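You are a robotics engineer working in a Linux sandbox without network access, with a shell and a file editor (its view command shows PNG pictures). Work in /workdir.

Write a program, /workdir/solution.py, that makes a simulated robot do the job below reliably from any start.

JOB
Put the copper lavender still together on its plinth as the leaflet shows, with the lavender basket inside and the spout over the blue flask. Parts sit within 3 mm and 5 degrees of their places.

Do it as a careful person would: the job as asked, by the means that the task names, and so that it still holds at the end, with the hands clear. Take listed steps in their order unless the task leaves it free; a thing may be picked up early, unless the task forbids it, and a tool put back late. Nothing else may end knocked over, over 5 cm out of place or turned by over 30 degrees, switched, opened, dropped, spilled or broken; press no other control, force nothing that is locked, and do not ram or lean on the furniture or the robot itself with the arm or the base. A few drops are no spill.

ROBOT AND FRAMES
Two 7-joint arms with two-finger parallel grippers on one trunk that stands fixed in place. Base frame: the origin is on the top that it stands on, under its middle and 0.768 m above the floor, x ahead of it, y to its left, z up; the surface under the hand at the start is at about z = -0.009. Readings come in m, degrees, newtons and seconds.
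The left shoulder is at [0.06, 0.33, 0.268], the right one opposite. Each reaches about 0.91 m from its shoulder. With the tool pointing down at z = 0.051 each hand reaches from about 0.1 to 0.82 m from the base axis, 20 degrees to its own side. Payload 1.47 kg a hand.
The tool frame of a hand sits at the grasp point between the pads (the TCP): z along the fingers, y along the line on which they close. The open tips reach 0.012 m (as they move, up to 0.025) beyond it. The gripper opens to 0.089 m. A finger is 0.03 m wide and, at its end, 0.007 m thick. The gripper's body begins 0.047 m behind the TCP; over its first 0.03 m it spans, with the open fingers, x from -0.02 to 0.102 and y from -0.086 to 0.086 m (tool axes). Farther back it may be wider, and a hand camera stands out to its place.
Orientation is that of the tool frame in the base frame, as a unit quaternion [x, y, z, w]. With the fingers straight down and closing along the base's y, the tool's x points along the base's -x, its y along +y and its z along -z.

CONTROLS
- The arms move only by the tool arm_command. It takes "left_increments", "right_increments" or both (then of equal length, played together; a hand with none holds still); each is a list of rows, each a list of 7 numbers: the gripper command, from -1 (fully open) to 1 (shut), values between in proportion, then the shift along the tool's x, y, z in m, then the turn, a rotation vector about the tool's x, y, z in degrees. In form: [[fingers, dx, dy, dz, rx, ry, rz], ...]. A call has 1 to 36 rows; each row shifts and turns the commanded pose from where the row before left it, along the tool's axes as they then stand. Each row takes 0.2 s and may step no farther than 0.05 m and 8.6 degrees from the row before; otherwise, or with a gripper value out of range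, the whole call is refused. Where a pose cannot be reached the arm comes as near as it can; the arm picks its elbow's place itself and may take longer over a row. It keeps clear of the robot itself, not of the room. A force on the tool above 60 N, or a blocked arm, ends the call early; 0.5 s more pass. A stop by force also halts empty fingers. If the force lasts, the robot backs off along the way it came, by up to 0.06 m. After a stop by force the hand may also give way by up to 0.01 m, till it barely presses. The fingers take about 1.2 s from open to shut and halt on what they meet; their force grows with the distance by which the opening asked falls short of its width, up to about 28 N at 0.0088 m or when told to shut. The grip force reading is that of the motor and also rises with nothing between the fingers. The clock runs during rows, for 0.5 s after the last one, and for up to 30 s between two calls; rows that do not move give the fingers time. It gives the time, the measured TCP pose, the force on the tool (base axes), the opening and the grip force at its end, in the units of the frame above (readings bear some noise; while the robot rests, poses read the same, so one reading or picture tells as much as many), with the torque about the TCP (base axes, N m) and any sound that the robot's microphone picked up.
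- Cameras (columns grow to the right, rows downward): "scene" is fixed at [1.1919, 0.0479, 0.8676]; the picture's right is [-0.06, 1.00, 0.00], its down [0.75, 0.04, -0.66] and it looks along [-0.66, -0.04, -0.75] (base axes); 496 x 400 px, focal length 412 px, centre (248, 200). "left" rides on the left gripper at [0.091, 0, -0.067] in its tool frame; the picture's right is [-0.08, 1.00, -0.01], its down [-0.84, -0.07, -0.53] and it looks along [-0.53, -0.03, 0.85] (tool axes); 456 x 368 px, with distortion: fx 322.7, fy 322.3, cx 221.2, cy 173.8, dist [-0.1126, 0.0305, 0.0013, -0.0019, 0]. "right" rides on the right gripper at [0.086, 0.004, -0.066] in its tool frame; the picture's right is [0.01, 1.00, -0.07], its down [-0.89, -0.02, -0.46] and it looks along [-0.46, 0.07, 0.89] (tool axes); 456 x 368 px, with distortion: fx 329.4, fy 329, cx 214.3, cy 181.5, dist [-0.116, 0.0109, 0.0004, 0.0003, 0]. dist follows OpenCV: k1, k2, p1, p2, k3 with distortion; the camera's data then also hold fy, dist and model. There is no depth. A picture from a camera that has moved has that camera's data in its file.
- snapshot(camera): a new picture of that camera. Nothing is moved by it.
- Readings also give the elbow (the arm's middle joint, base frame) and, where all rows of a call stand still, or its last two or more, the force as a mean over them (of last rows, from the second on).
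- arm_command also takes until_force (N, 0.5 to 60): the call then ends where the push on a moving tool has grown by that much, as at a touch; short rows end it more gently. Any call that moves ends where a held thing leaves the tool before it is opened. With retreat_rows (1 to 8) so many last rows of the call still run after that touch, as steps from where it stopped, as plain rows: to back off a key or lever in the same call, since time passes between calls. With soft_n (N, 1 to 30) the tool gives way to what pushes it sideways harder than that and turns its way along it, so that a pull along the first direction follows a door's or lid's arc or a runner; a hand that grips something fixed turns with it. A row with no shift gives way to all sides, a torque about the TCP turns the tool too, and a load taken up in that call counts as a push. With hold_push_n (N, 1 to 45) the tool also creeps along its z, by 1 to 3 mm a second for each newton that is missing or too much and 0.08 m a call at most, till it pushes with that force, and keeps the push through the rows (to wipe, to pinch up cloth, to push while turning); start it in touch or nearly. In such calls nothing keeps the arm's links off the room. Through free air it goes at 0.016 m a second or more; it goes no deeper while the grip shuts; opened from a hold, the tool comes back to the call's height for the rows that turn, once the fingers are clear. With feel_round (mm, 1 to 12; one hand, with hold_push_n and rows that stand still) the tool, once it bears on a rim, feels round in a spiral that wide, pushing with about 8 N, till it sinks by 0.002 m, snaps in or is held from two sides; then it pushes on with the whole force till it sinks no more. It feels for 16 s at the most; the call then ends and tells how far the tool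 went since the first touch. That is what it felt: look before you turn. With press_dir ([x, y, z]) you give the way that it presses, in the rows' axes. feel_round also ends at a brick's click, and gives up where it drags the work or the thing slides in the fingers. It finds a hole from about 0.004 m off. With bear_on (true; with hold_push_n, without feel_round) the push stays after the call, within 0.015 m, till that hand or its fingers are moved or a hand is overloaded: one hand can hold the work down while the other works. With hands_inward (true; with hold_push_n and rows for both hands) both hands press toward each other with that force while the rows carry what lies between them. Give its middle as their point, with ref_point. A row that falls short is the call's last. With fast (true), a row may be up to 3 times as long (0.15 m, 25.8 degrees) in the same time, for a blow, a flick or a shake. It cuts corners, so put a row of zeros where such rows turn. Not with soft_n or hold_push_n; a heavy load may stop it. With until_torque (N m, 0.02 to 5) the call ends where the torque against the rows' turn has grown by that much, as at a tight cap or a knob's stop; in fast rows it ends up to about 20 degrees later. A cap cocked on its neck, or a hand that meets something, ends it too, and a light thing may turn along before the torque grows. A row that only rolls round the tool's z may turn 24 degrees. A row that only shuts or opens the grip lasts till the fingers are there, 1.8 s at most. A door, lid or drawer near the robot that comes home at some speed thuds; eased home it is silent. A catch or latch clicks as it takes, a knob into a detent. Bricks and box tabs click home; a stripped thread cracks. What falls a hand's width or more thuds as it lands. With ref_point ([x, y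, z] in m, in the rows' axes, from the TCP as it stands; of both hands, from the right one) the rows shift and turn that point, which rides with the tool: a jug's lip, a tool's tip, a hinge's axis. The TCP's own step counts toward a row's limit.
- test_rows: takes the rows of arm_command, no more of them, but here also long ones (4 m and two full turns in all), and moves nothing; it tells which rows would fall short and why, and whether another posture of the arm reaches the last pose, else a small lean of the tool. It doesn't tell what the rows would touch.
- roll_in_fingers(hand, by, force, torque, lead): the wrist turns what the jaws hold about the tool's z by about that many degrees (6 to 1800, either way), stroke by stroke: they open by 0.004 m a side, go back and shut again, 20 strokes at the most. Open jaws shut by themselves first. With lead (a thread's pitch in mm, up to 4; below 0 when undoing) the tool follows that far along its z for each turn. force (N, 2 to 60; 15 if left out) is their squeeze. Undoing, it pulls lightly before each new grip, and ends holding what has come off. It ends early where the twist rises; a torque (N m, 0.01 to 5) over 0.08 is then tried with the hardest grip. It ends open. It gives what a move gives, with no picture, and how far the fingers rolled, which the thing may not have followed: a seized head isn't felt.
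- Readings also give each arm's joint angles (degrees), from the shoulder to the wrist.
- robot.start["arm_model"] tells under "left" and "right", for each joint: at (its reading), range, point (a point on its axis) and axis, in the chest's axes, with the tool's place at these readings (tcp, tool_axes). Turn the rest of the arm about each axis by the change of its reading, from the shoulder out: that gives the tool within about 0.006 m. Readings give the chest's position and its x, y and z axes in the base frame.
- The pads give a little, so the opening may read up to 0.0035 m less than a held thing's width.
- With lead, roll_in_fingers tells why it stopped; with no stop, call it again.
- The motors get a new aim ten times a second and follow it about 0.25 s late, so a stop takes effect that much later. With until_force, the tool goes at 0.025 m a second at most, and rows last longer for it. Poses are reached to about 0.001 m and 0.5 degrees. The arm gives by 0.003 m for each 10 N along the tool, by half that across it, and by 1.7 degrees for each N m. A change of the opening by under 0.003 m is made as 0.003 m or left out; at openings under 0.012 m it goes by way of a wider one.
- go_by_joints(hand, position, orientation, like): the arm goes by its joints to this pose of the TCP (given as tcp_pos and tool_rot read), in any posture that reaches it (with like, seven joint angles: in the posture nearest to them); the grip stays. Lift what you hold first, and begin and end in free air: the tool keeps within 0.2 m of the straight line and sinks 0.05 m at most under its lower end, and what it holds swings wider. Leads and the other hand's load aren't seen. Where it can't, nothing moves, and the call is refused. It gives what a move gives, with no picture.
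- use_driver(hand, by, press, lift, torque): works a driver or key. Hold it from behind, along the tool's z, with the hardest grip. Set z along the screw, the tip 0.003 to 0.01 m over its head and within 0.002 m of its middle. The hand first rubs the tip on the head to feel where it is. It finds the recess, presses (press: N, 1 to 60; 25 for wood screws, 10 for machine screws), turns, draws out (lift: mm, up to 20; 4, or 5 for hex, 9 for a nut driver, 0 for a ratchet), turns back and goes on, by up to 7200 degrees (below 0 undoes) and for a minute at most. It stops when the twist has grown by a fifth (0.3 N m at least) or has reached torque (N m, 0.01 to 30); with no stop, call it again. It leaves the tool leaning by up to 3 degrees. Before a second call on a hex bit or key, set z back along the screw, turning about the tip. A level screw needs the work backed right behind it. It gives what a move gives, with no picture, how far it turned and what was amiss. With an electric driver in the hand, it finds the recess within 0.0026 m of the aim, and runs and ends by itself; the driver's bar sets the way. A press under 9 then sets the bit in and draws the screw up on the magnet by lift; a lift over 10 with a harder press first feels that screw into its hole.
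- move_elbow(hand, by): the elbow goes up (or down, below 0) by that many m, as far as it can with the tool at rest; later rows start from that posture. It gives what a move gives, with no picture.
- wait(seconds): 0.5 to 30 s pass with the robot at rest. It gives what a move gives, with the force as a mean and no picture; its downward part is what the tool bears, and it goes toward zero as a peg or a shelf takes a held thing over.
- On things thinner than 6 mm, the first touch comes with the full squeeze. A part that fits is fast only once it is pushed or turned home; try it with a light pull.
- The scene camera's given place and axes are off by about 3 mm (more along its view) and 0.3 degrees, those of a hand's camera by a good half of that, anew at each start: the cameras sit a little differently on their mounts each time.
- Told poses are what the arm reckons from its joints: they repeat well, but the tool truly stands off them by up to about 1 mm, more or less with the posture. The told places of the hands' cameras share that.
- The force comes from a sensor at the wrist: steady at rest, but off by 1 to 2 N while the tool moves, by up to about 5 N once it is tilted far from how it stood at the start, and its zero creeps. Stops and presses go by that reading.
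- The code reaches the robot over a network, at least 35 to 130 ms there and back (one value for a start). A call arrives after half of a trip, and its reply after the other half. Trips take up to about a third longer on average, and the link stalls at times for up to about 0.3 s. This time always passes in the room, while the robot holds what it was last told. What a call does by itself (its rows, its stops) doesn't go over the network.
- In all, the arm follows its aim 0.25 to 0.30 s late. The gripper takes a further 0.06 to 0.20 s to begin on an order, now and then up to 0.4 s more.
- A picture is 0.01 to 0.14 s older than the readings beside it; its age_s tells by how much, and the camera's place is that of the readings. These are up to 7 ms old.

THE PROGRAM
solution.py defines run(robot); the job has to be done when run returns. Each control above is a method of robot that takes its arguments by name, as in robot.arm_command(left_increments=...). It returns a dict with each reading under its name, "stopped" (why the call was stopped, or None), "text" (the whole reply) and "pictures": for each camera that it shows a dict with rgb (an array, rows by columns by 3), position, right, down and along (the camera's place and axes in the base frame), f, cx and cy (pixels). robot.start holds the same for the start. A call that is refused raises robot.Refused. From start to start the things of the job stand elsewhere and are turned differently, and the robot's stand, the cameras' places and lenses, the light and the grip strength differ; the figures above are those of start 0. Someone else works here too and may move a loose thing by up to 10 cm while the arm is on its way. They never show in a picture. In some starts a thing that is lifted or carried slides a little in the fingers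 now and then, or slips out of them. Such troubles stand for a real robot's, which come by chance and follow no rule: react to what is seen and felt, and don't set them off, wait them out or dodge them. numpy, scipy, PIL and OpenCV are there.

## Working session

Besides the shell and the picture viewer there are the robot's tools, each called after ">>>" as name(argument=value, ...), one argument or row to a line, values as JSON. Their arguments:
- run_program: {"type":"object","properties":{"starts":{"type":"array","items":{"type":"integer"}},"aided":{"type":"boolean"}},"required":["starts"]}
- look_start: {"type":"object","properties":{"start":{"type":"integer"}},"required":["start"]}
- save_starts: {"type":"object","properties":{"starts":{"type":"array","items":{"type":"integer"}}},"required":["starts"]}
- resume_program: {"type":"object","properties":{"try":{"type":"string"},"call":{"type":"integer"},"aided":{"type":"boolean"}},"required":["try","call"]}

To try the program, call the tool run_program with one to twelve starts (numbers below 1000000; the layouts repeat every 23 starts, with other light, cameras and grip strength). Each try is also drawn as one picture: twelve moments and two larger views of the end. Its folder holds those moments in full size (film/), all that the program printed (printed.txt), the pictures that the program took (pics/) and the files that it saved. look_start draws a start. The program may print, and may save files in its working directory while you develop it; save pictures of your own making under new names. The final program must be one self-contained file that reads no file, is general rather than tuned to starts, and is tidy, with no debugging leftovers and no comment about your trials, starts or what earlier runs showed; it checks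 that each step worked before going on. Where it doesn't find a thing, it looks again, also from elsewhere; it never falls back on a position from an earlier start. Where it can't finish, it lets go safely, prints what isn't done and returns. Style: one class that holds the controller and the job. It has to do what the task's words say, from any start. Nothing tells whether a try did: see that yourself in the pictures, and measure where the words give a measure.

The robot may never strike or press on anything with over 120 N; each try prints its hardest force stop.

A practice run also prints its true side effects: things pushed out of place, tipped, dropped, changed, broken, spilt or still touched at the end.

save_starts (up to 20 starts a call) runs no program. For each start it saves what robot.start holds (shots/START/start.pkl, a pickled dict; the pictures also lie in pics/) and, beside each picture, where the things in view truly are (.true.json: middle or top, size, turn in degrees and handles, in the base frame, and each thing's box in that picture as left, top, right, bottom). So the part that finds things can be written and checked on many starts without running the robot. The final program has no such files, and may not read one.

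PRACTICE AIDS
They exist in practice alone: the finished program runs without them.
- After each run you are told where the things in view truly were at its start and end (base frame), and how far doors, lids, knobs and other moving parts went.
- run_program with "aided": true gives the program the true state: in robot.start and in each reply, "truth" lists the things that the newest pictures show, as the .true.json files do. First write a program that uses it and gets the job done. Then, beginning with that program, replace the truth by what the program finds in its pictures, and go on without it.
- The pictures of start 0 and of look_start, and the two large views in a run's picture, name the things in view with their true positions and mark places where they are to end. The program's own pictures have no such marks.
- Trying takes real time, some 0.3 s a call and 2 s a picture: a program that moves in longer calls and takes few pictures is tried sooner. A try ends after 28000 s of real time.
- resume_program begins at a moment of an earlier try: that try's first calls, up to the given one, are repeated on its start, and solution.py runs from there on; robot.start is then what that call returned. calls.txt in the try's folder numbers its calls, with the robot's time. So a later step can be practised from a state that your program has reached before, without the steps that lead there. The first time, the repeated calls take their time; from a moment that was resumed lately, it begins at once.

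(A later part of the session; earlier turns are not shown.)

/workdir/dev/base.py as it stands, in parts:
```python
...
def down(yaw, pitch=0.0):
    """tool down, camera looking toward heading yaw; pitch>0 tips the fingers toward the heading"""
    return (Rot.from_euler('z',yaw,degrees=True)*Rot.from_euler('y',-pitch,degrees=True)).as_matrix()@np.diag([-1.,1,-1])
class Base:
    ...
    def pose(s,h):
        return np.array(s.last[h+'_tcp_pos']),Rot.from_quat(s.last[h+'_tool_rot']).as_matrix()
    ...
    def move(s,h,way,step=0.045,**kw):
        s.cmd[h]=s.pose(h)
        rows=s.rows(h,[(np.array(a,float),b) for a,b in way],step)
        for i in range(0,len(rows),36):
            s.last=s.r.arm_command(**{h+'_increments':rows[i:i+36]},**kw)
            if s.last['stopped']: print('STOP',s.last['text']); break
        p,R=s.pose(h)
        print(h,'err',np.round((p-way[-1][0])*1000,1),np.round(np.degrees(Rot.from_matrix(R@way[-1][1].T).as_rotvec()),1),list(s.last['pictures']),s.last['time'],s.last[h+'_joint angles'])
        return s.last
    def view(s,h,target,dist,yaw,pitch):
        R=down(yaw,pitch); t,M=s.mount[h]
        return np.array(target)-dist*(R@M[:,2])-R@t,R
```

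```bash
cd /workdir && ls runs/004_start8 runs/004_start8/pics runs/004_start8/film; cat runs/004_start8/calls.txt | cut -c1-200; cat > dev/mont.py <<'E'
import sys,cv2,numpy as np
def mont(ims,cols,scale=1,labels=None):
    out=[]
    for i,im in enumerate(ims):
        if scale!=1: im=cv2.resize(im,None,fx=scale,fy=scale,interpolation=cv2.INTER_CUBIC if scale>1 else cv2.INTER_AREA)
        else: im=im.copy()
        if labels: cv2.putText(im,str(labels[i]),(3,14),0,0.5,(0,0,0),3); cv2.putText(im,str(labels[i]),(3,14),0,0.5,(0,255,255),1)
        out.append(im)
    H=max(o.shape[0] for o in out); W=max(o.shape[1] for o in out)
    out=[cv2.copyMakeBorder(o,0,H-o.shape[0],0,W-o.shape[1],0) for o in out]
    while len(out)%cols: out.append(out[0]*0)
    return np.vstack([np.hstack(out[i:i+cols]) for i in range(0,len(out),cols)])
if __name__=='__main__':
    fs=sys.argv[4:]
    cv2.imwrite(sys.argv[1],mont([cv2.imread(f) for f in fs],int(sys.argv[2]),float(sys.argv[3]),[f.split('/')[-1][:-4] for f in fs]))
E
python3 dev/mont.py v/a.png 3 1.45 $(ls runs/004_start8/pics/*left.png | tail -6)
```

```text
runs/004_start8:
calls.txt
film
film.png
pics
printed.txt
solution.py

runs/004_start8/film:
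00_0s.png
01_0s.png
02_5s.png
03_5s.png
04_5s.png
05_5s.png
06_10s.png
07_10s.png
08_10s.png
09_10s.png
10_14s.png
11_14s.png

runs/004_start8/pics:
000_left.json
000_left.png
000_right.json
000_right.png
000_scene.json
000_scene.png
002_left.json
002_left.png
005_left.json
005_left.png
007_left.json
007_left.png
009_left.json
009_left.png
012_left.json
012_left.png
014_left.json
014_left.png
1 5.0 s arm_command
2 5.1 s snapshot
3 6.5 s arm_command
4 6.6 s snapshot
5 8.6 s arm_command
6 8.7 s snapshot
7 10.0 s arm_command
8 10.1 s snapshot
9 12.1 s arm_command
10 12.2 s snapshot
11 13.4 s arm_command
12 13.5 s snapshot
```

View /workdir/v/a.png

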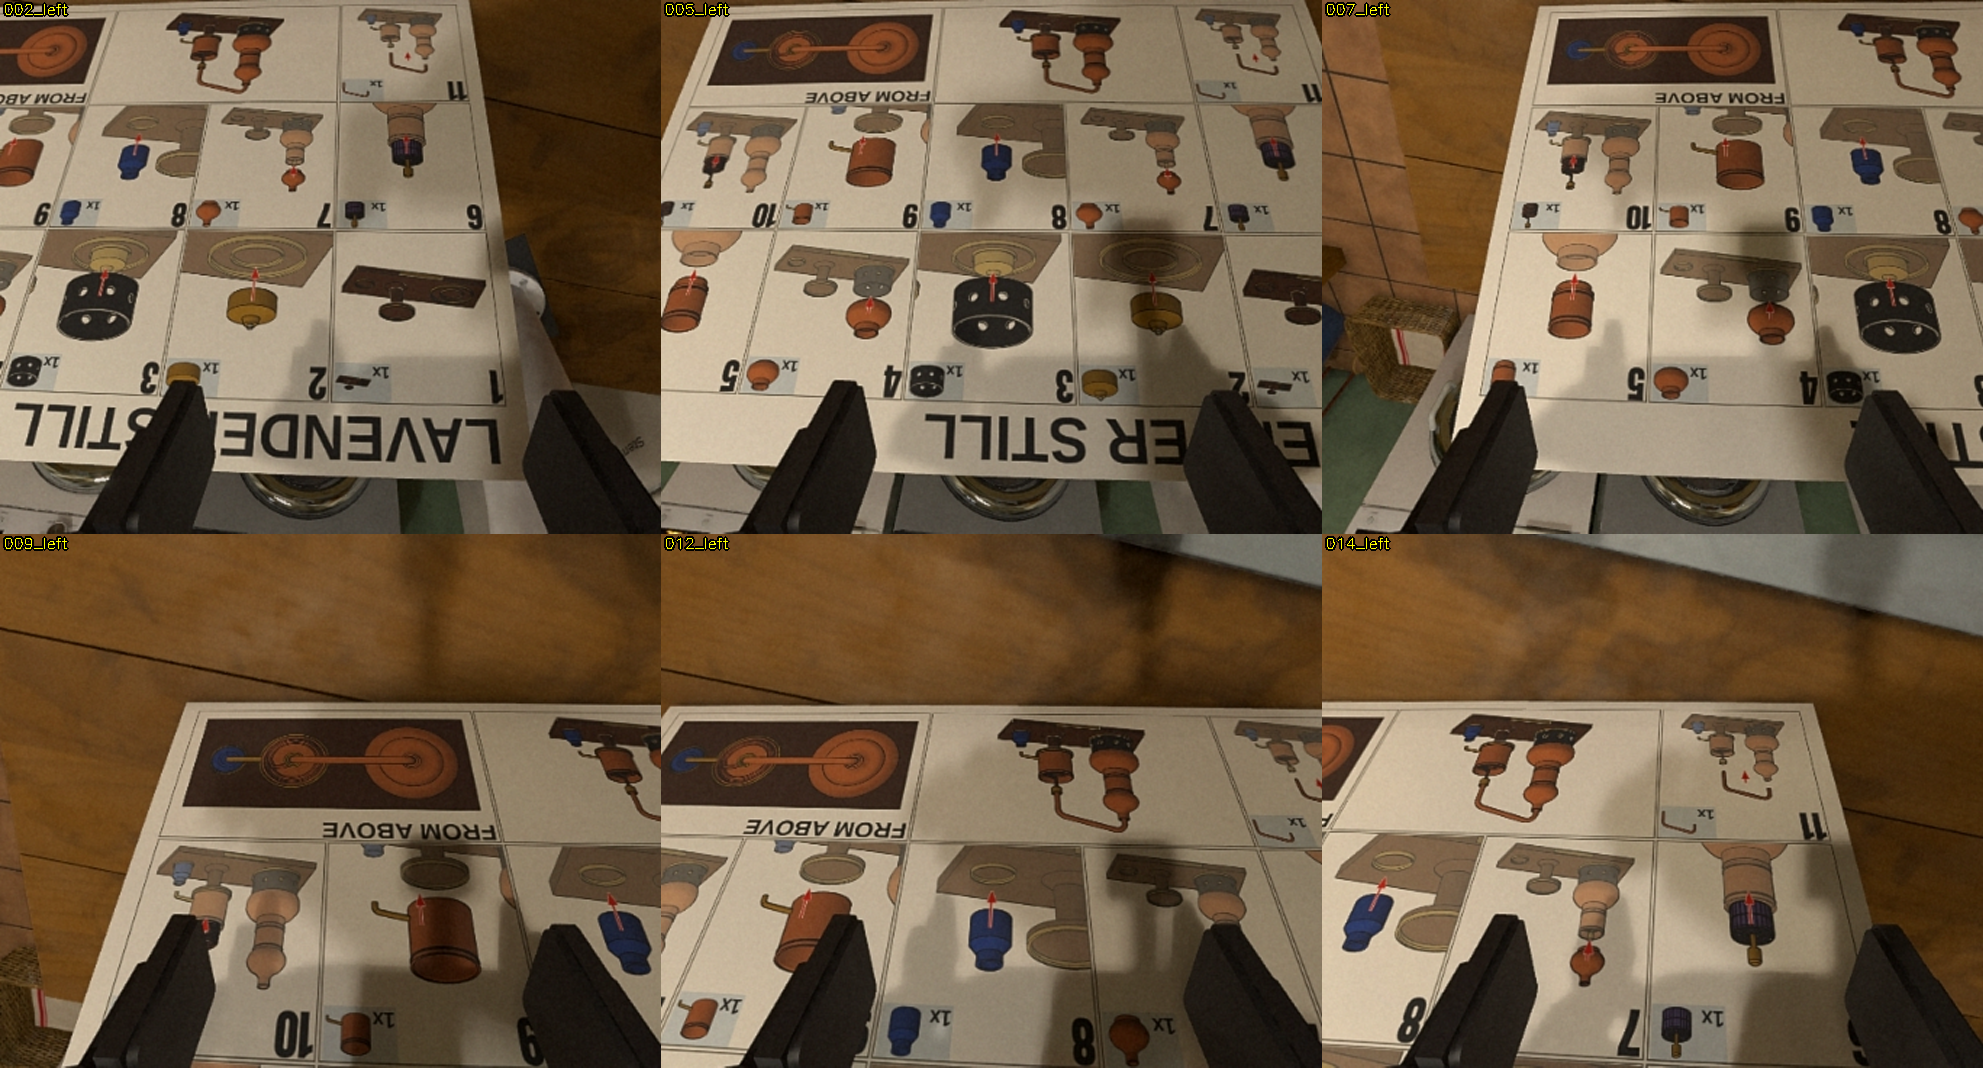

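```bash
cd /workdir && cat > dev/util.py <<'E'
import json,pickle,cv2,numpy as np,sys
sys.path.insert(0,'/workdir/dev')
from mont import mont
def truth(i):
    T={}
    for c in ['scene','left','right']:
        for t in json.load(open(f'/workdir/shots/{i}/pics/000_{c}.true.json'))['things']: T[t['name']]=t
    return T
def start(i): return pickle.load(open(f'/workdir/shots/{i}/start.pkl','rb'))
def loadpic(f):
    p=json.load(open(f[:-4]+'.json')); p['rgb']=cv2.imread(f)[:,:,::-1].copy(); return p
def proj(p,X):
    X=np.asarray(X,float); M=np.array([p['right'],p['down'],p['along']])
    c=(X-np.array(p['position']))@M.T
    x=c[...,0]/c[...,2]; y=c[...,1]/c[...,2]
    if 'dist' in p:
        k1,k2,p1,p2,k3=p['dist']; r=x*x+y*y; g=1+k1*r+k2*r*r+k3*r**3
        x,y=x*g+2*p1*x*y+p2*(r+2*x*x),y*g+p1*(r+2*y*y)+2*p2*x*y
    return np.stack([p['f']*x+p['cx'],p.get('fy',p['f'])*y+p['cy']],-1)
E
python3 - <<'E'
import sys; sys.path.insert(0,'dev')
from util import *
a=cv2.imread('runs/004_start8/pics/009_left.png')[120:210,115:345][::-1,::-1]
b=cv2.imread('runs/004_start8/pics/014_left.png')[115:215,80:340][::-1,::-1]
cv2.imwrite('v/a.png',mont([a,b],1,4))
ims=[]
for i in range(40):
    p=start(i)['pictures']['scene']; L=truth(i)['leaflet']
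    a=np.radians(L['yaw']); u=np.array([np.cos(a),np.sin(a),0]); v=np.array([-u[1],u[0],0]); c=np.array(L['centre'])
    o=c-v*0.0965; o[2]=L['foot_top_z'][0]+0.003
    w=v*np.sin(np.radians(28))+np.array([0,0,np.cos(np.radians(28))])
    X=o+np.linspace(-.21,.21,230)[None,:,None]*u+np.linspace(.27,0.08,104)[:,None,None]*w
    q=proj(p,X).astype(np.float32)
    ims.append(cv2.remap(p['rgb'][:,:,::-1],q[...,0],q[...,1],cv2.INTER_CUBIC))
cv2.imwrite('v/b.png',mont(ims,6,1,list(range(40))))
for i in range(40):
    T=truth(i)
    ex=[(n,t.get('centre'),t.get('size')) for n,t in T.items() if n not in truth(0) and 'size' in t]
    if ex and (i<23): print(i,ex)
E
```

```text
2 [('olive jar', [0.75, 0.504, 0.053], [0.1, 0.1, 0.12])]
9 [('pestle', [0.205, 0.579, 0.076], [0.044, 0.042, 0.16])]
14 [('tomato jar', [0.253, -0.294, 0.054], [0.1, 0.1, 0.12])]
17 [('milk pitcher', [0.293, -0.359, 0.061], [0.138, 0.091, 0.14])]
20 [('tomato jar', [0.252, -0.223, 0.054], [0.1, 0.1, 0.12])]
```

View /workdir/v/a.png

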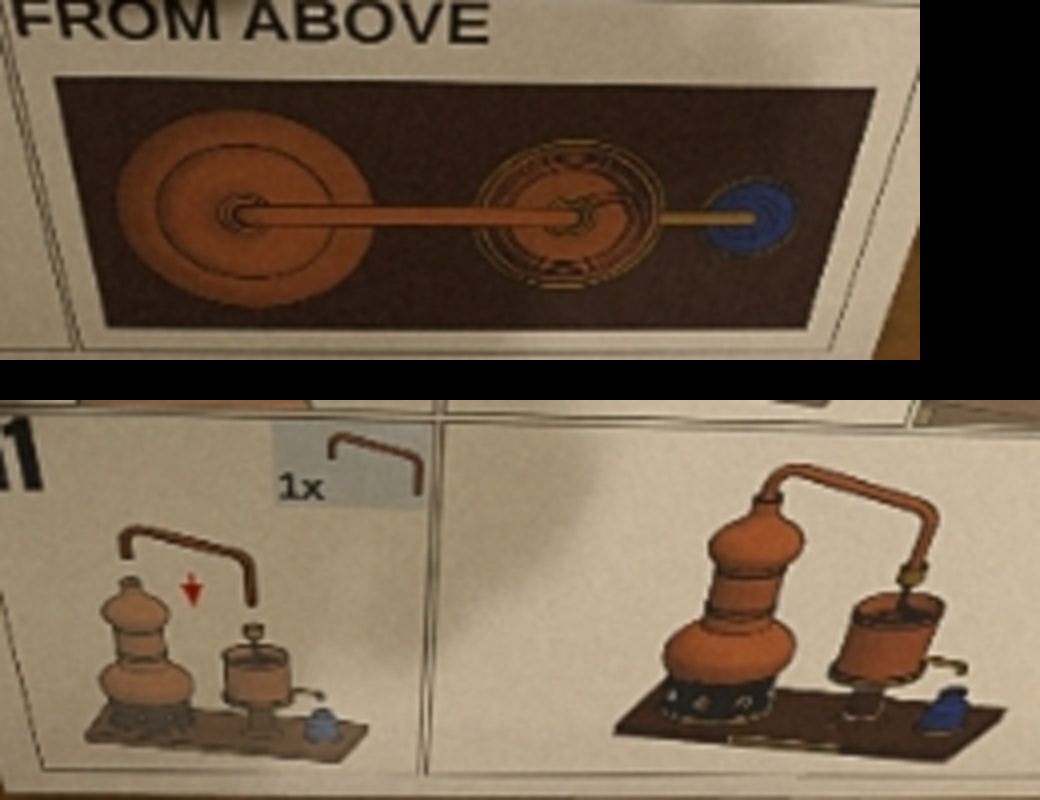

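View /workdir/v/b.png

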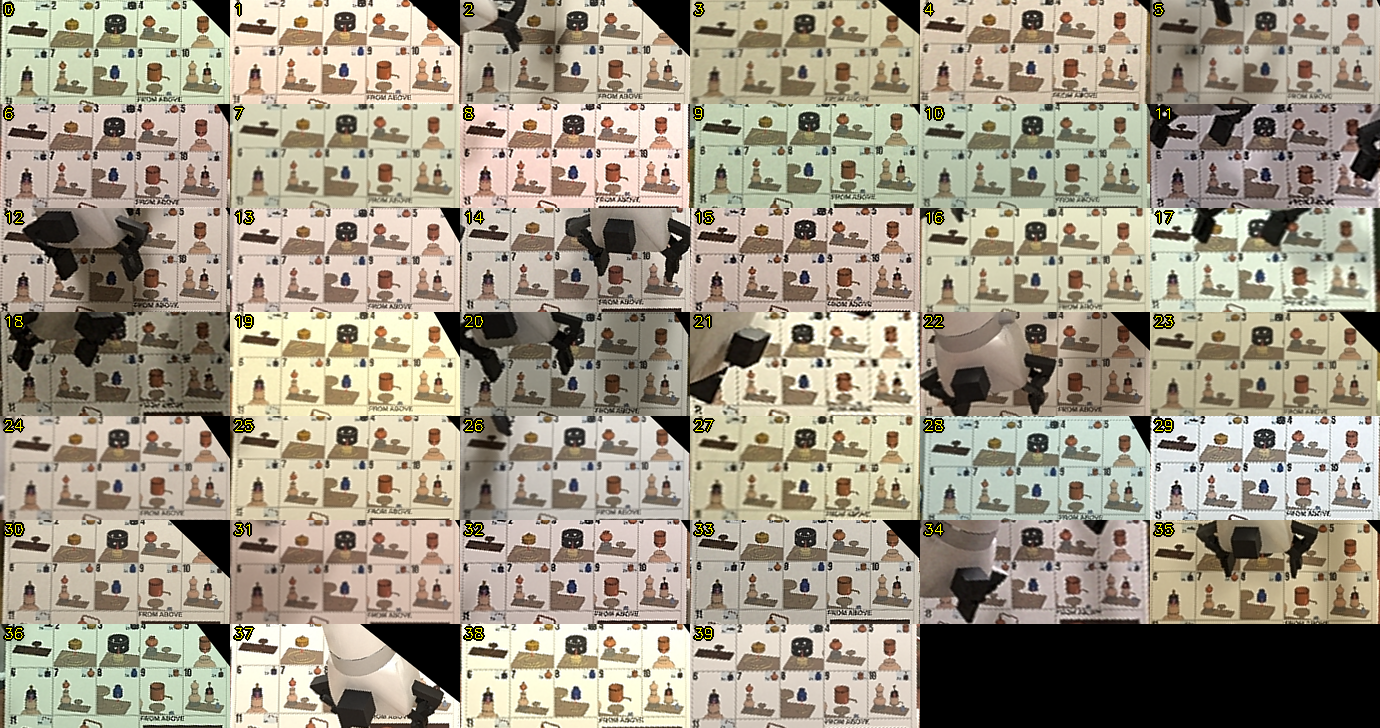

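```bash
cd /workdir
python3 - <<'E'
import sys; sys.path.insert(0,'dev')
from util import *
ims=[];lab=[]
for i in range(0,18):
    for h in ('left','right'):
        p=start(i)['pictures'][h]
        ims.append(p['rgb'][:,:,::-1]); lab.append(f'{i}{h[0]}')
cv2.imwrite('v/a.png',mont(ims,6,0.62,lab))
from scipy.spatial.transform import Rotation as Rot
A=[]
for i in range(40):
    s=start(i)
    for h in ('left','right'):
        p=s['pictures'][h]; R=Rot.from_quat(s[h+'_tool_rot']).as_matrix()
        A.append([*(R.T@(p['position']-s[h+'_tcp_pos'])),*(R.T@p['along']),p['f'],p['cx'],p['cy'],p['dist'][0],*s[h+'_tcp_pos']])
np.set_printoptions(precision=3,suppress=True,linewidth=200)
A=np.array(A); print(A.min(0)); print(A.max(0))
E
```

```text
[  0.082  -0.007  -0.071  -0.59   -0.068   0.808 249.7   214.3   173.     -0.126   0.313  -0.331   0.216]
[  0.093   0.005  -0.065  -0.444   0.068   0.895 339.9   240.1   195.     -0.049   0.665   0.641   0.37 ]
```

View /workdir/v/a.png

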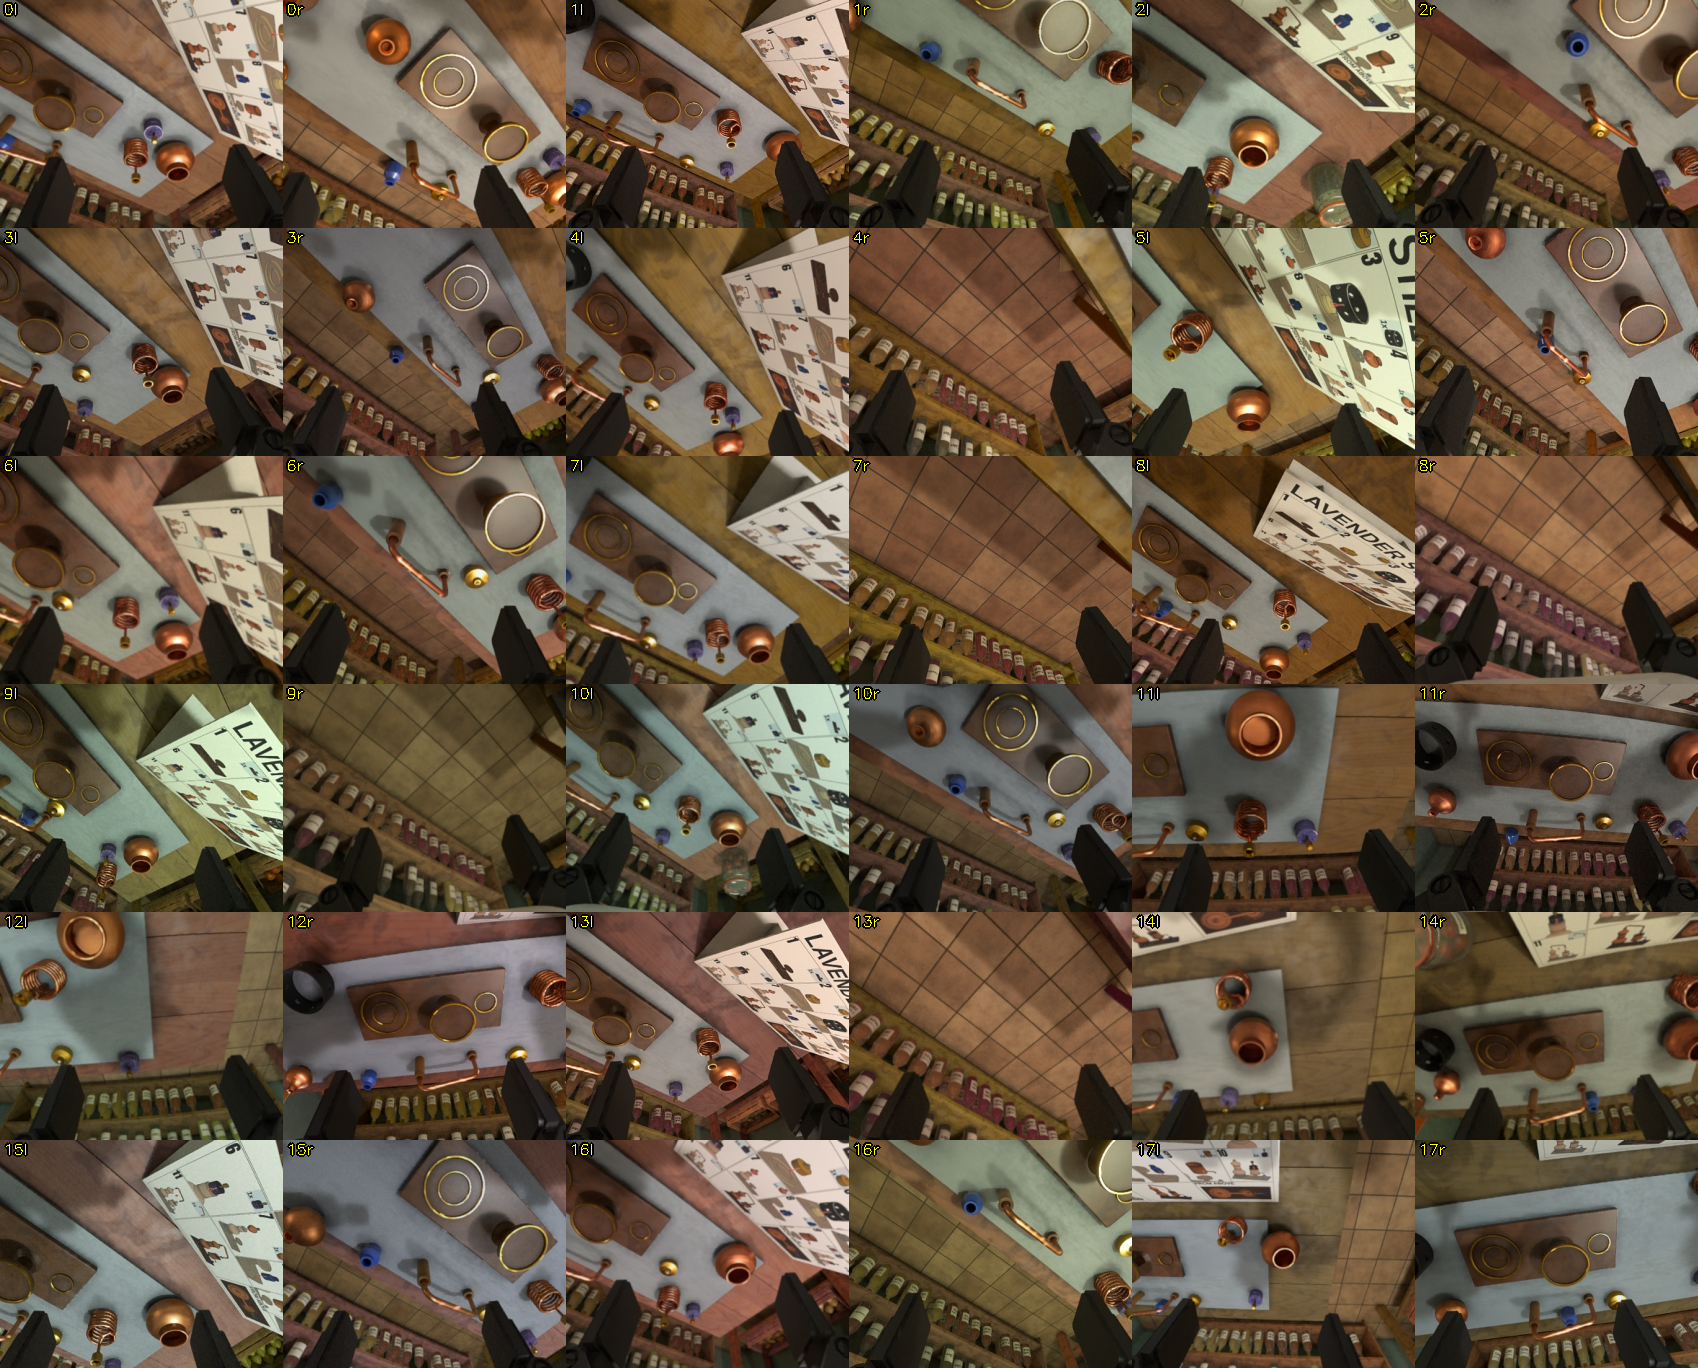

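```bash
cd /workdir && cat dev/base.py > solution.py; cat >> solution.py <<'E'
import json
def run(robot):
    b=Base(robot)
    T={t['name']:t for t in robot.start['truth']}
    log=[]
    SH={'left':np.array([.06,.33]),'right':np.array([.06,-.33])}
    for h,names in (('right',['copper column','cooling pot','iron fire ring','onion dome','blue essence flask','swan neck pipe','pl0']),('left',['copper boiler','cooling coil','lavender basket','spirit burner','pl1'])):
        p,R=b.pose(h); p[2]=0.33
        b.move(h,[(p,down(0)),(p,down(90)),(p,down(180))])
        for k in range(3):
            r=robot.arm_command(**{h+'_increments':[[-1,0,0,0,0,0,0]]}); b.last=r; print(r[h+'_tcp_pos'],r[h+'_tool_rot'],p)
        for n in names:
            if n[:2]=='pl':
                t=T['still plinth']; a=np.radians(t['yaw']); c=np.array(t['centre'])+np.array([np.cos(a),np.sin(a),0])*(-0.08 if n=='pl0' else 0.08)
            else: c=np.array(T[n]['centre'])
            d=c[:2]-SH[h]; az=np.degrees(np.arctan2(d[1],d[0]))
            for pitch,dist in((-32,0.2),(-65,0.2),(0,0.2)):
                if pitch==0 and np.linalg.norm(d)>0.68: continue
                yaw=az+180
                if pitch==-65 and np.linalg.norm(d)<0.42: pitch=25; dist=0.24
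                p,R=b.view(h,c,dist,yaw,pitch)
                p[2]=max(p[2],0.15)
                b.move(h,[(p,R)])
                b.last=robot.wait(seconds=0.5)
                pic=robot.snapshot(camera=h)['pictures'][h]
                log.append((n,pic))
        p,R=b.pose(h); p[2]=0.3
        b.move(h,[(p,down(yaw)),(np.array([0.35,SH[h][1]*1.3,0.33]),down(180))])
    pickle.dump(log,open('log.pkl','wb'))
E
```

```text
(no output)
```

>>> run_program(
  starts=[15],
  aided=true,
)

```text
start 15: the program ran to its end; ended at 100 s after 112 calls; force stops 0; side effects: none; picture: runs/005_start15/film.png
truly, at the start (base frame, m): spirit burner middle [0.698, 0.041, 0.027], turned -124.0 degrees; iron fire ring middle [0.258, -0.147, 0.036], turned -68.0 degrees; copper boiler middle [0.624, 0.331, 0.049], turned -153.0 degrees; copper column middle [0.288, -0.411, 0.042], turned -179.0 degrees; lavender basket middle [0.823, 0.189, 0.043], turned -1.0 degrees; onion dome middle [0.436, -0.33, 0.049], turned 106.0 degrees; blue essence flask middle [0.504, -0.223, 0.034], turned 122.0 degrees; cooling pot middle [0.195, -0.269, 0.046], turned -76.0 degrees; cooling coil middle [0.64, 0.178, 0.068], turned 104.0 degrees; swan neck pipe middle [0.584, -0.068, 0.065], turned 50.0 degrees; still plinth middle [0.445, 0.011, 0.055], turned 50.0 degrees; still parts board middle [0.483, -0.02, 0.038], turned 50.0 degrees; leaflet middle [0.434, 0.473, 0.13], turned 39.0 degrees
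truly, at the end (base frame, m): spirit burner middle [0.698, 0.041, 0.027], turned -124.0 degrees; iron fire ring middle [0.258, -0.147, 0.036], turned -68.0 degrees; copper boiler middle [0.624, 0.331, 0.049], turned -153.0 degrees; copper column middle [0.288, -0.411, 0.042], turned -179.0 degrees; lavender basket middle [0.823, 0.189, 0.043], turned -1.0 degrees; onion dome middle [0.436, -0.33, 0.049], turned 106.0 degrees; blue essence flask middle [0.504, -0.223, 0.034], turned 122.0 degrees; cooling pot middle [0.195, -0.269, 0.046], turned -76.0 degrees; cooling coil middle [0.64, 0.178, 0.068], turned 104.0 degrees; swan neck pipe middle [0.584, -0.068, 0.065], turned 50.0 degrees; leaflet middle [0.428, 0.477, 0.13], turned 38.0 degrees; still plinth middle [0.445, 0.011, 0.055], turned 50.0 degrees; still parts board middle [0.483, -0.02, 0.038], turned 50.0 degrees
truly, parts that move: brown carton right wall turns from 90 (shut) to 0 (open) degrees: 2 at the start, 2 to 2 on the way, 2 at the end; brown carton back wall turns from 90 (shut) to 0 (open) degrees: 178 at the start, 178 to 178 on the way, 178 at the end; brown carton back bottom flap turns from 90 (shut) to 0 (open) degrees: 0 at the start, 0 to 0 on the way, 0 at the end
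.2441, 0.3298] [1.0, 0.001, -0.001, 0.001] [0.3928 0.2441 0.33  ]
[0.3934, 0.2442, 0.3298] [1.0, 0.001, -0.001, 0.001] [0.3928 0.2441 0.33  ]
[0.3934, 0.2442, 0.3298] [1.0, 0.001, -0.001, 0.001] [0.3928 0.2441 0.33  ]
left err [ 0.4 -0.2  1.1] [ 0.3 -0.2 -0.3] [] 57.5 [26.1, 1.5, -25.9, 144.4, 9.4, 2.1, -9.1]
STOP time: 60.9
left_tcp_pos: [0.5495, 0.3403, 0.152]
left_tool_rot: [0.909, 0.001, 0.416, 0.0]
left_contact_force: [-0.6, 1.1, 0.3]
left_moment: [-0.1, -0.04, -0.14]
left_gripper_width: 0.0887
left_gripper_force: 0.1
left_joint angles: [-27.2, 4.4, 25.7, 157.8, 0.1, -31.0, -2.5]
left_elbow: [0.132, 0.3418, 0.5569]
right_tcp_pos: [0.441, -0.131, 0.325]
right_tool_rot: [-0.666, 0.746, -0.001, -0.004]
right_contact_force: [0.0, -0.5, -0.2]
right_moment: [0.06, 0.01, -0.01]
right_gripper_width: 0.0887
right_gripper_force: 0.0
right_joint angles: [172.3, -100.4, -25.6, 101.6, -88.8, 155.2, -175.2]
right_elbow: [0.3569, -0.3469, 0.2621]
left joints allow a turn about the tool's z of: [170.0, -290.0]
the left forearm leant on something, up to 19 N
chest position: [0.0, 0.0001, 0.2681]
chest axes: [[1.0, 0.0, 0.0], [0.0, 1.0, 0.0], [0.0, 0.0, 1.0]]
stops so far: 1
stopped in row 5 (left hand): the arm was blocked; the commanded pose is now the measured one
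left err [19.9 -0.2  2. ] [-0.1 15.8 -0. ] [] 60.9 [-27.2, 4.4, 25.7, 157.8, 0.1, -31.0, -2.5]
left err [-0.3 -0.3 -0.2] [-0.2 -0.2 -0.1] [] 64.0 [-27.6, 25.3, 31.0, 99.9, -14.8, 58.7, 8.7]
left err [-0.2  0.4 -0.3] [0.1 0.  0.1] [] 66.7 [-23.4, 7.4, 34.7, 136.3, -18.7, 6.0, 13.4]
left err [ 0.5 -0.2  0.8] [-0.   0.1 -0. ] [] 69.9 [16.0, 20.6, -3.8, 155.9, -3.0, -61.4, 1.7]
left err [0.3 0.5 0.3] [-0.1  0.1 -0. ] [] 73.4 [-2.6, 29.9, 20.9, 87.4, -11.2, 64.9, 5.8]
left err [-0.4 -0.3  0.6] [0.3 0.3 0.3] [] 76.2 [-2.4, 36.5, 13.9, 92.8, -18.8, 20.5, 12.0]
left err [0.9 0.9 0.9] [-0.2 -0.3 -0.2] [] 78.8 [24.6, 39.4, -21.1, 118.7, -11.6, -43.1, 19.7]
left err [-0.3  0.5  0.5] [ 0.2 -0.1  0.1] [] 81.7 [4.6, 24.2, 18.3, 113.5, -23.4, 12.3, 16.3]
left err [-0.1  0.  -0.4] [-0.   0.1 -0.3] [] 84.4 [45.9, 32.6, -27.9, 135.5, -11.1, -51.7, 19.1]
left err [ 1.1 -0.3  1.1] [-0.2 -0.   0.2] [] 88.0 [35.1, -8.6, -5.9, 155.7, 0.9, 0.7, -2.2]
left err [0.3 0.8 0.4] [ 0.2  0.4 -0.2] [] 90.7 [39.0, 15.2, -12.5, 172.7, -5.0, -72.4, 2.9]
left err [-1.4 -0.2  0. ] [ 0.2 -0.2 -0.2] [] 95.0 [27.9, 11.4, 1.8, 114.5, -0.8, 54.0, -0.5]
left err [-0.9  1.4 -1.9] [-0.2 -0.1  0.2] [] 99.5 [8.0, -36.5, -19.5, 130.7, -11.3, 84.3, -6.6]
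```

```bash
cd /workdir && head -12 runs/005_start15/printed.txt | cut -c1-150; python3 - <<'E'
import sys; sys.path.insert(0,'dev')
from util import *
log=pickle.load(open('runs/005_start15/log.pkl','rb')); T=truth(15)
ims=[];lab=[]
for i,(n,p) in enumerate(log):
    if n[:2]=='pl' or 'pipe' in n: im=p['rgb'][:,44:-44]
    else:
        c=proj(p,T[n]['centre']); r=max(T[n]['size'])*0.75*p['f']/np.linalg.norm(p['position']-T[n]['centre'])
        im=cv2.getRectSubPix(p['rgb'],(int(2*r),)*2,tuple(np.clip(c,0,360)))
    ims.append(cv2.resize(im[::-1,::-1,::-1],(270,270),interpolation=cv2.INTER_CUBIC)); lab.append(i)
cv2.imwrite('v/a.png',mont(ims,7,1,lab))
E
```

```text
right err [ 0.1  0.5 -0.5] [  0.1   0.1 -97.5] [] 3.6 [168.3, -97.1, -30.2, 100.6, -85.9, 149.9, -175.3]
[0.4446, -0.1261, 0.3297] [-0.659, 0.752, -0.001, 0.0] [ 0.4447 -0.1259  0.33  ]
[0.4446, -0.1261, 0.3298] [-0.659, 0.752, -0.001, 0.0] [ 0.4447 -0.1259  0.33  ]
[0.4446, -0.1261, 0.3298] [-0.659, 0.752, -0.001, 0.0] [ 0.4447 -0.1259  0.33  ]
right err [207.4 249.7 178. ] [ 29.2  17.9 -75.2] [] 6.9 [172.7, -99.9, -25.5, 101.3, -89.4, 155.2, -175.1]
right err [ 78.6 292.1 158. ] [-23.2 -14.7 -75.5] [] 8.8 [172.4, -100.2, -25.6, 101.7, -89.4, 155.2, -175.6]
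right err [152.8 267.9 174.2] [ -0.3  -0.4 -76.8] [] 10.7 [172.4, -100.2, -25.6, 101.7, -89.4, 155.2, -175.6]
right err [307.8 152.6 176.1] [  22.6   30.8 -117. ] [] 12.6 [172.4, -100.2, -25.6, 101.7, -89.4, 155.2, -175.6]
right err [184.1  93.8 153. ] [ -18.3  -24.7 -118.4] [] 14.5 [172.4, -100.4, -25.5, 101.6, -88.8, 155.3, -175.2]
right err [254.3 127.8 169.1] [  -0.5   -0.3 -120.8] [] 16.4 [172.4, -100.4, -25.5, 101.6, -88.8, 155.3, -175.2]
right err [236.4  48.2 175. ] [  18.1   36.4 -134.9] [] 18.3 [172.4, -100.4, -25.5, 101.6, -88.8, 155.3, -175.2]
right err [138.2 -45.5 163. ] [ -15.1  -29.1 -136.3] [] 20.2 [172.4, -100.4, -25.5, 101.6, -88.8, 155.3, -175.2]
```

View /workdir/v/a.png

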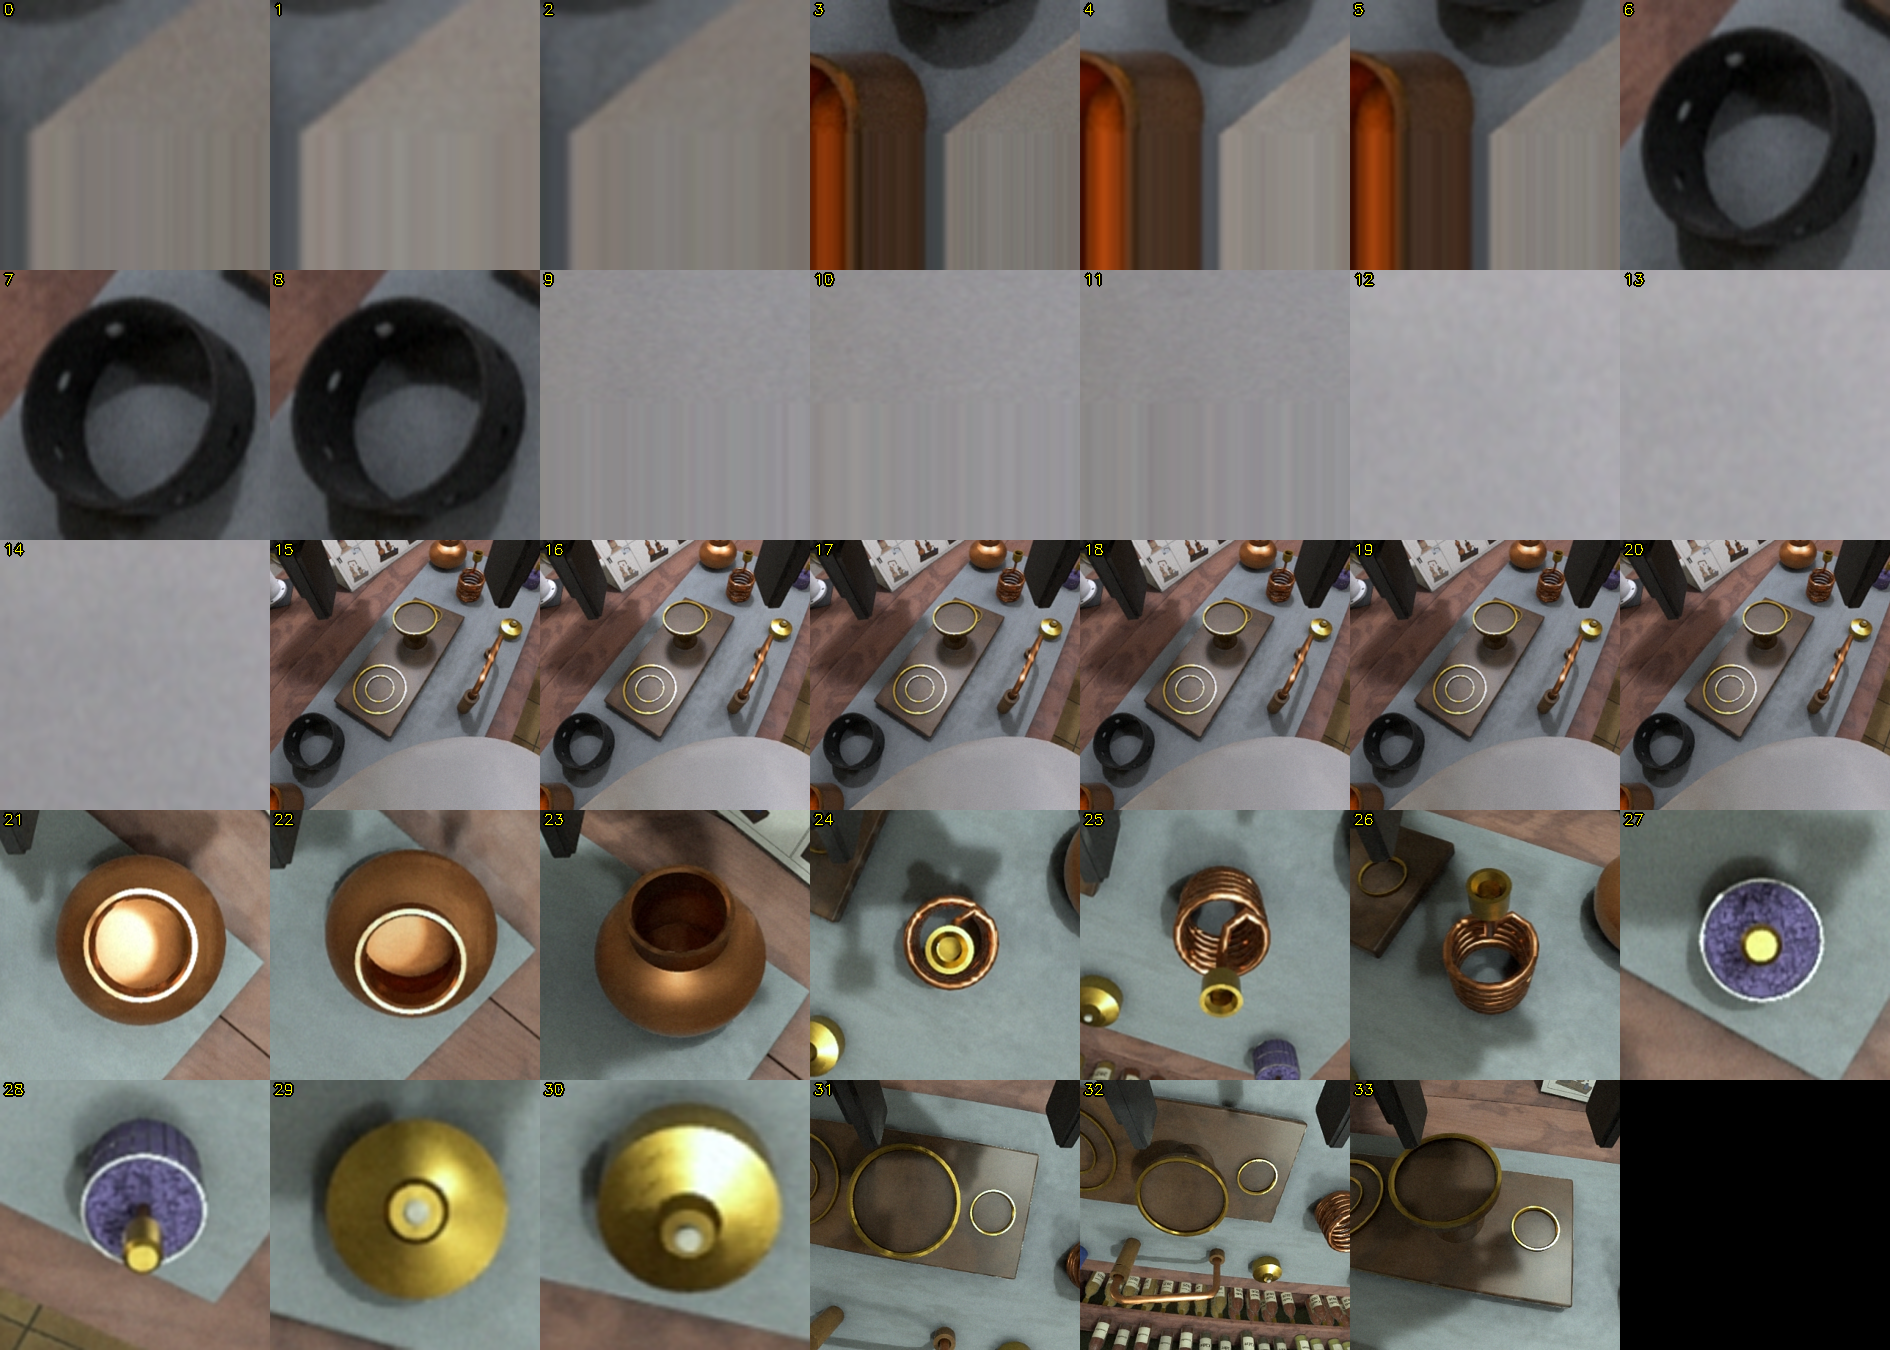

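```bash
cd /workdir && cat >> dev/base.py <<'E'

def turn_about(axis, ang):
    K=np.array([[0,-axis[2],axis[1]],[axis[2],0,-axis[0]],[-axis[1],axis[0],0]])
    return np.eye(3)+np.sin(ang)[:,None,None]*K+(1-np.cos(ang))[:,None,None]*(K@K)
def fk(m,q):
    q=np.atleast_2d(q); n=len(q)
    R=np.tile(np.eye(3),(n,1,1)); t=np.tile(m['chest'],(n,1)); P=[];A=[]
    for j in range(7):
        a=np.array(m['axis'][j]); a=a/np.linalg.norm(a); p=np.array(m['point'][j])
        P.append(R@p+t); A.append(R@a)
        R=R@turn_about(a,np.radians(q[:,j]-m['at'][j])); t=P[-1]-R@p
    return R@np.array(m['tcp'])+t,R@np.array(m['tool_axes']).T,np.stack(P,1),np.stack(A,1)
def ik(m,p,R,q,it=30):
    q=np.atleast_2d(q).astype(float).copy(); rg=np.array(m['range'])
    for i in range(it):
        t,Q,P,A=fk(m,q)
        e=np.hstack([p-t,0.3*Rot.from_matrix(R@Q.transpose(0,2,1)).as_rotvec()])
        J=np.concatenate([np.cross(A,t[:,None]-P),0.3*A],2)
        d=np.degrees((J@np.linalg.solve(J.transpose(0,2,1)@J+1e-4*np.eye(6),e[...,None]))[...,0])
        q=np.clip(q+d*np.minimum(1,20/np.abs(d).max(1,keepdims=True).clip(1e-9)),rg[:,0]+3,rg[:,1]-3)
    return q,np.linalg.norm(e,axis=1)
def canon(m,h,p,R):
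    S=np.array(m['point'][0])+m['chest']; w=p-0.247*R[:,2]-S
    az=np.degrees(np.arctan2(w[1],w[0])); hd=np.degrees(np.arctan2(-R[0,1],R[1,1]))
    q=np.array([az,0,0,110,0,60,(az-hd)%360-180])
    if h=='left': q=q*[-1,1,-1,1,-1,1,-1]
    q,e=ik(m,p,R,q); return q[0],e[0]
def goj(b,h,p,R):
    m=dict(b.r.start['arm_model'][h],chest=np.array([0,0,.268]))
    q,e=canon(m,h,np.array(p),R); t0=time.time(); T0=b.last['time']
    try: b.last=b.r.go_by_joints(hand=h,position=[float(x) for x in p],orientation=Rot.from_matrix(R).as_quat().tolist(),like=q.tolist())
    except b.r.Refused as ex: print('REFUSED',ex); return
    print('goj',h,round(e,4),np.round(q),b.last[h+'_joint angles'],np.round((b.pose(h)[0]-p)*1000,1),round(b.last['time']-T0,1),round(time.time()-t0,1),b.last['stopped'])
def grip(b,h,w,n=1):
    b.grip[h]=float(np.clip(1-2*w/0.089,-1,1))
    b.last=b.r.arm_command(**{h+'_increments':[[b.grip[h],0,0,0,0,0,0]]*n})
    return b.last[h+'_gripper_width'],b.last[h+'_gripper_force']
E
cat dev/base.py > solution.py; cat >> solution.py <<'E'
def run(robot):
    b=Base(robot)
    T={t['name']:t for t in robot.start['truth']}
    log=[]
    def snap(n,h):
        b.last=robot.wait(seconds=0.5)
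        r=robot.snapshot(camera=h); log.append((n,h,r['pictures'][h],{t['name']:t for t in r['truth']},{k:v for k,v in b.last.items() if k not in('pictures','truth')}))
        pickle.dump(log,open('log.pkl','wb'))
    SH={'left':np.array([.06,.33]),'right':np.array([.06,-.33])}
    park={'left':(np.array([0.45,0.36,0.36]),down(-120)),'right':(np.array([0.45,-0.4,0.33]),down(120))}
    for h in park: goj(b,h,*park[h])
    # name, hand, TCP below top, open
    jobs=[('copper column','right',0.012,0.089),('onion dome','right',-0.008,0.05),('blue essence flask','right',0.012,0.07),('iron fire ring','right',-0.002,0.03),('cooling pot','right',0.012,0.089),('swan neck pipe','right',0,0.04),
          ('copper boiler','left',-0.004,0.089),('cooling coil','left',-0.005,0.05),('spirit burner','left',0.007,0.08),('lavender basket','left',-0.005,0.04)]
    lastH=None
    for n,h,dz,op in jobs:
        o='left' if h=='right' else 'right'; t=T[n]; c=np.array(t['centre']); g=c.copy(); g[2]=t['foot_top_z'][1]-dz
        d=c[:2]-SH[h]; az=np.degrees(np.arctan2(d[1],d[0])); r=np.linalg.norm(d); yaw=az+180; pitch=-max(0,(r-0.69)*220)
        a=np.radians(t['yaw']); u=np.array([np.cos(a),np.sin(a),0])
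        if 'ring' in n: g+=down(yaw)[:,1]*(t['size'][0]/2-0.003)
        if 'pot' in n: g-=u*(t['size'][0]-t['size'][1])/2; yaw=t['yaw']
        if 'pipe' in n: yaw=t['yaw']+180; g[2]=t['foot_top_z'][1]-0.008
        show=np.array([0.5,-0.12 if h=='right' else 0.05,0.33])
        if lastH!=h:
            for k in park: goj(b,k,*park[k])
            goj(b,o,*b.view(o,show-[0,0,0.02],0.2,-90 if o=='left' else 90,56))
            goj(b,h,show,down(180))
            for w in (0.089,0.05,0.0): print(w,grip(b,h,w,2)); snap('fingers',o)
            b.move(h,[(show,down(270 if h=='right' else 90))]); snap('fingers',o)
        lastH=h
        R=down(yaw,pitch); up=g.copy(); up[2]=0.25
        grip(b,h,op); goj(b,h,up,R)
        b.move(h,[(g+[0,0,0.07],R)]); snap(n+' above',h)
        b.move(h,[(g,R)],0.01)
        print(n,'grip',grip(b,h,0,3),b.last[h+'_contact_force'])
        b.move(h,[(up,R)],0.02); snap(n+' held',h); print(n,'held',b.last[h+'_contact_force'],b.last[h+'_moment'],b.last[h+'_gripper_width'])
        sy=180 if 'ring' not in n else 200
        b.move(h,[(show,down(sy,pitch))],0.03); snap(n,o)
        b.move(h,[(show+[0,0,0.05],down(sy,pitch))],0.03); snap(n,o)
        b.move(h,[(up,R),(g+[0,0,0.01],R)],0.03)
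        b.move(h,[(g-[0,0,0.002],R)],0.003,until_force=4)
        grip(b,h,op,2); b.move(h,[(up,R)])
E
sed -i "s/if s.last\['stopped'\]: print('STOP',s.last\['text'\]); break/if s.last['stopped']: print('STOP',s.last['stopped'],s.last[h+'_contact_force']); break/; s/^        print(h,'err'/        if np.linalg.norm(p-way[-1][0])>0.003: print(h,'err'/" solution.py dev/base.py
```

```text
(no output)
```

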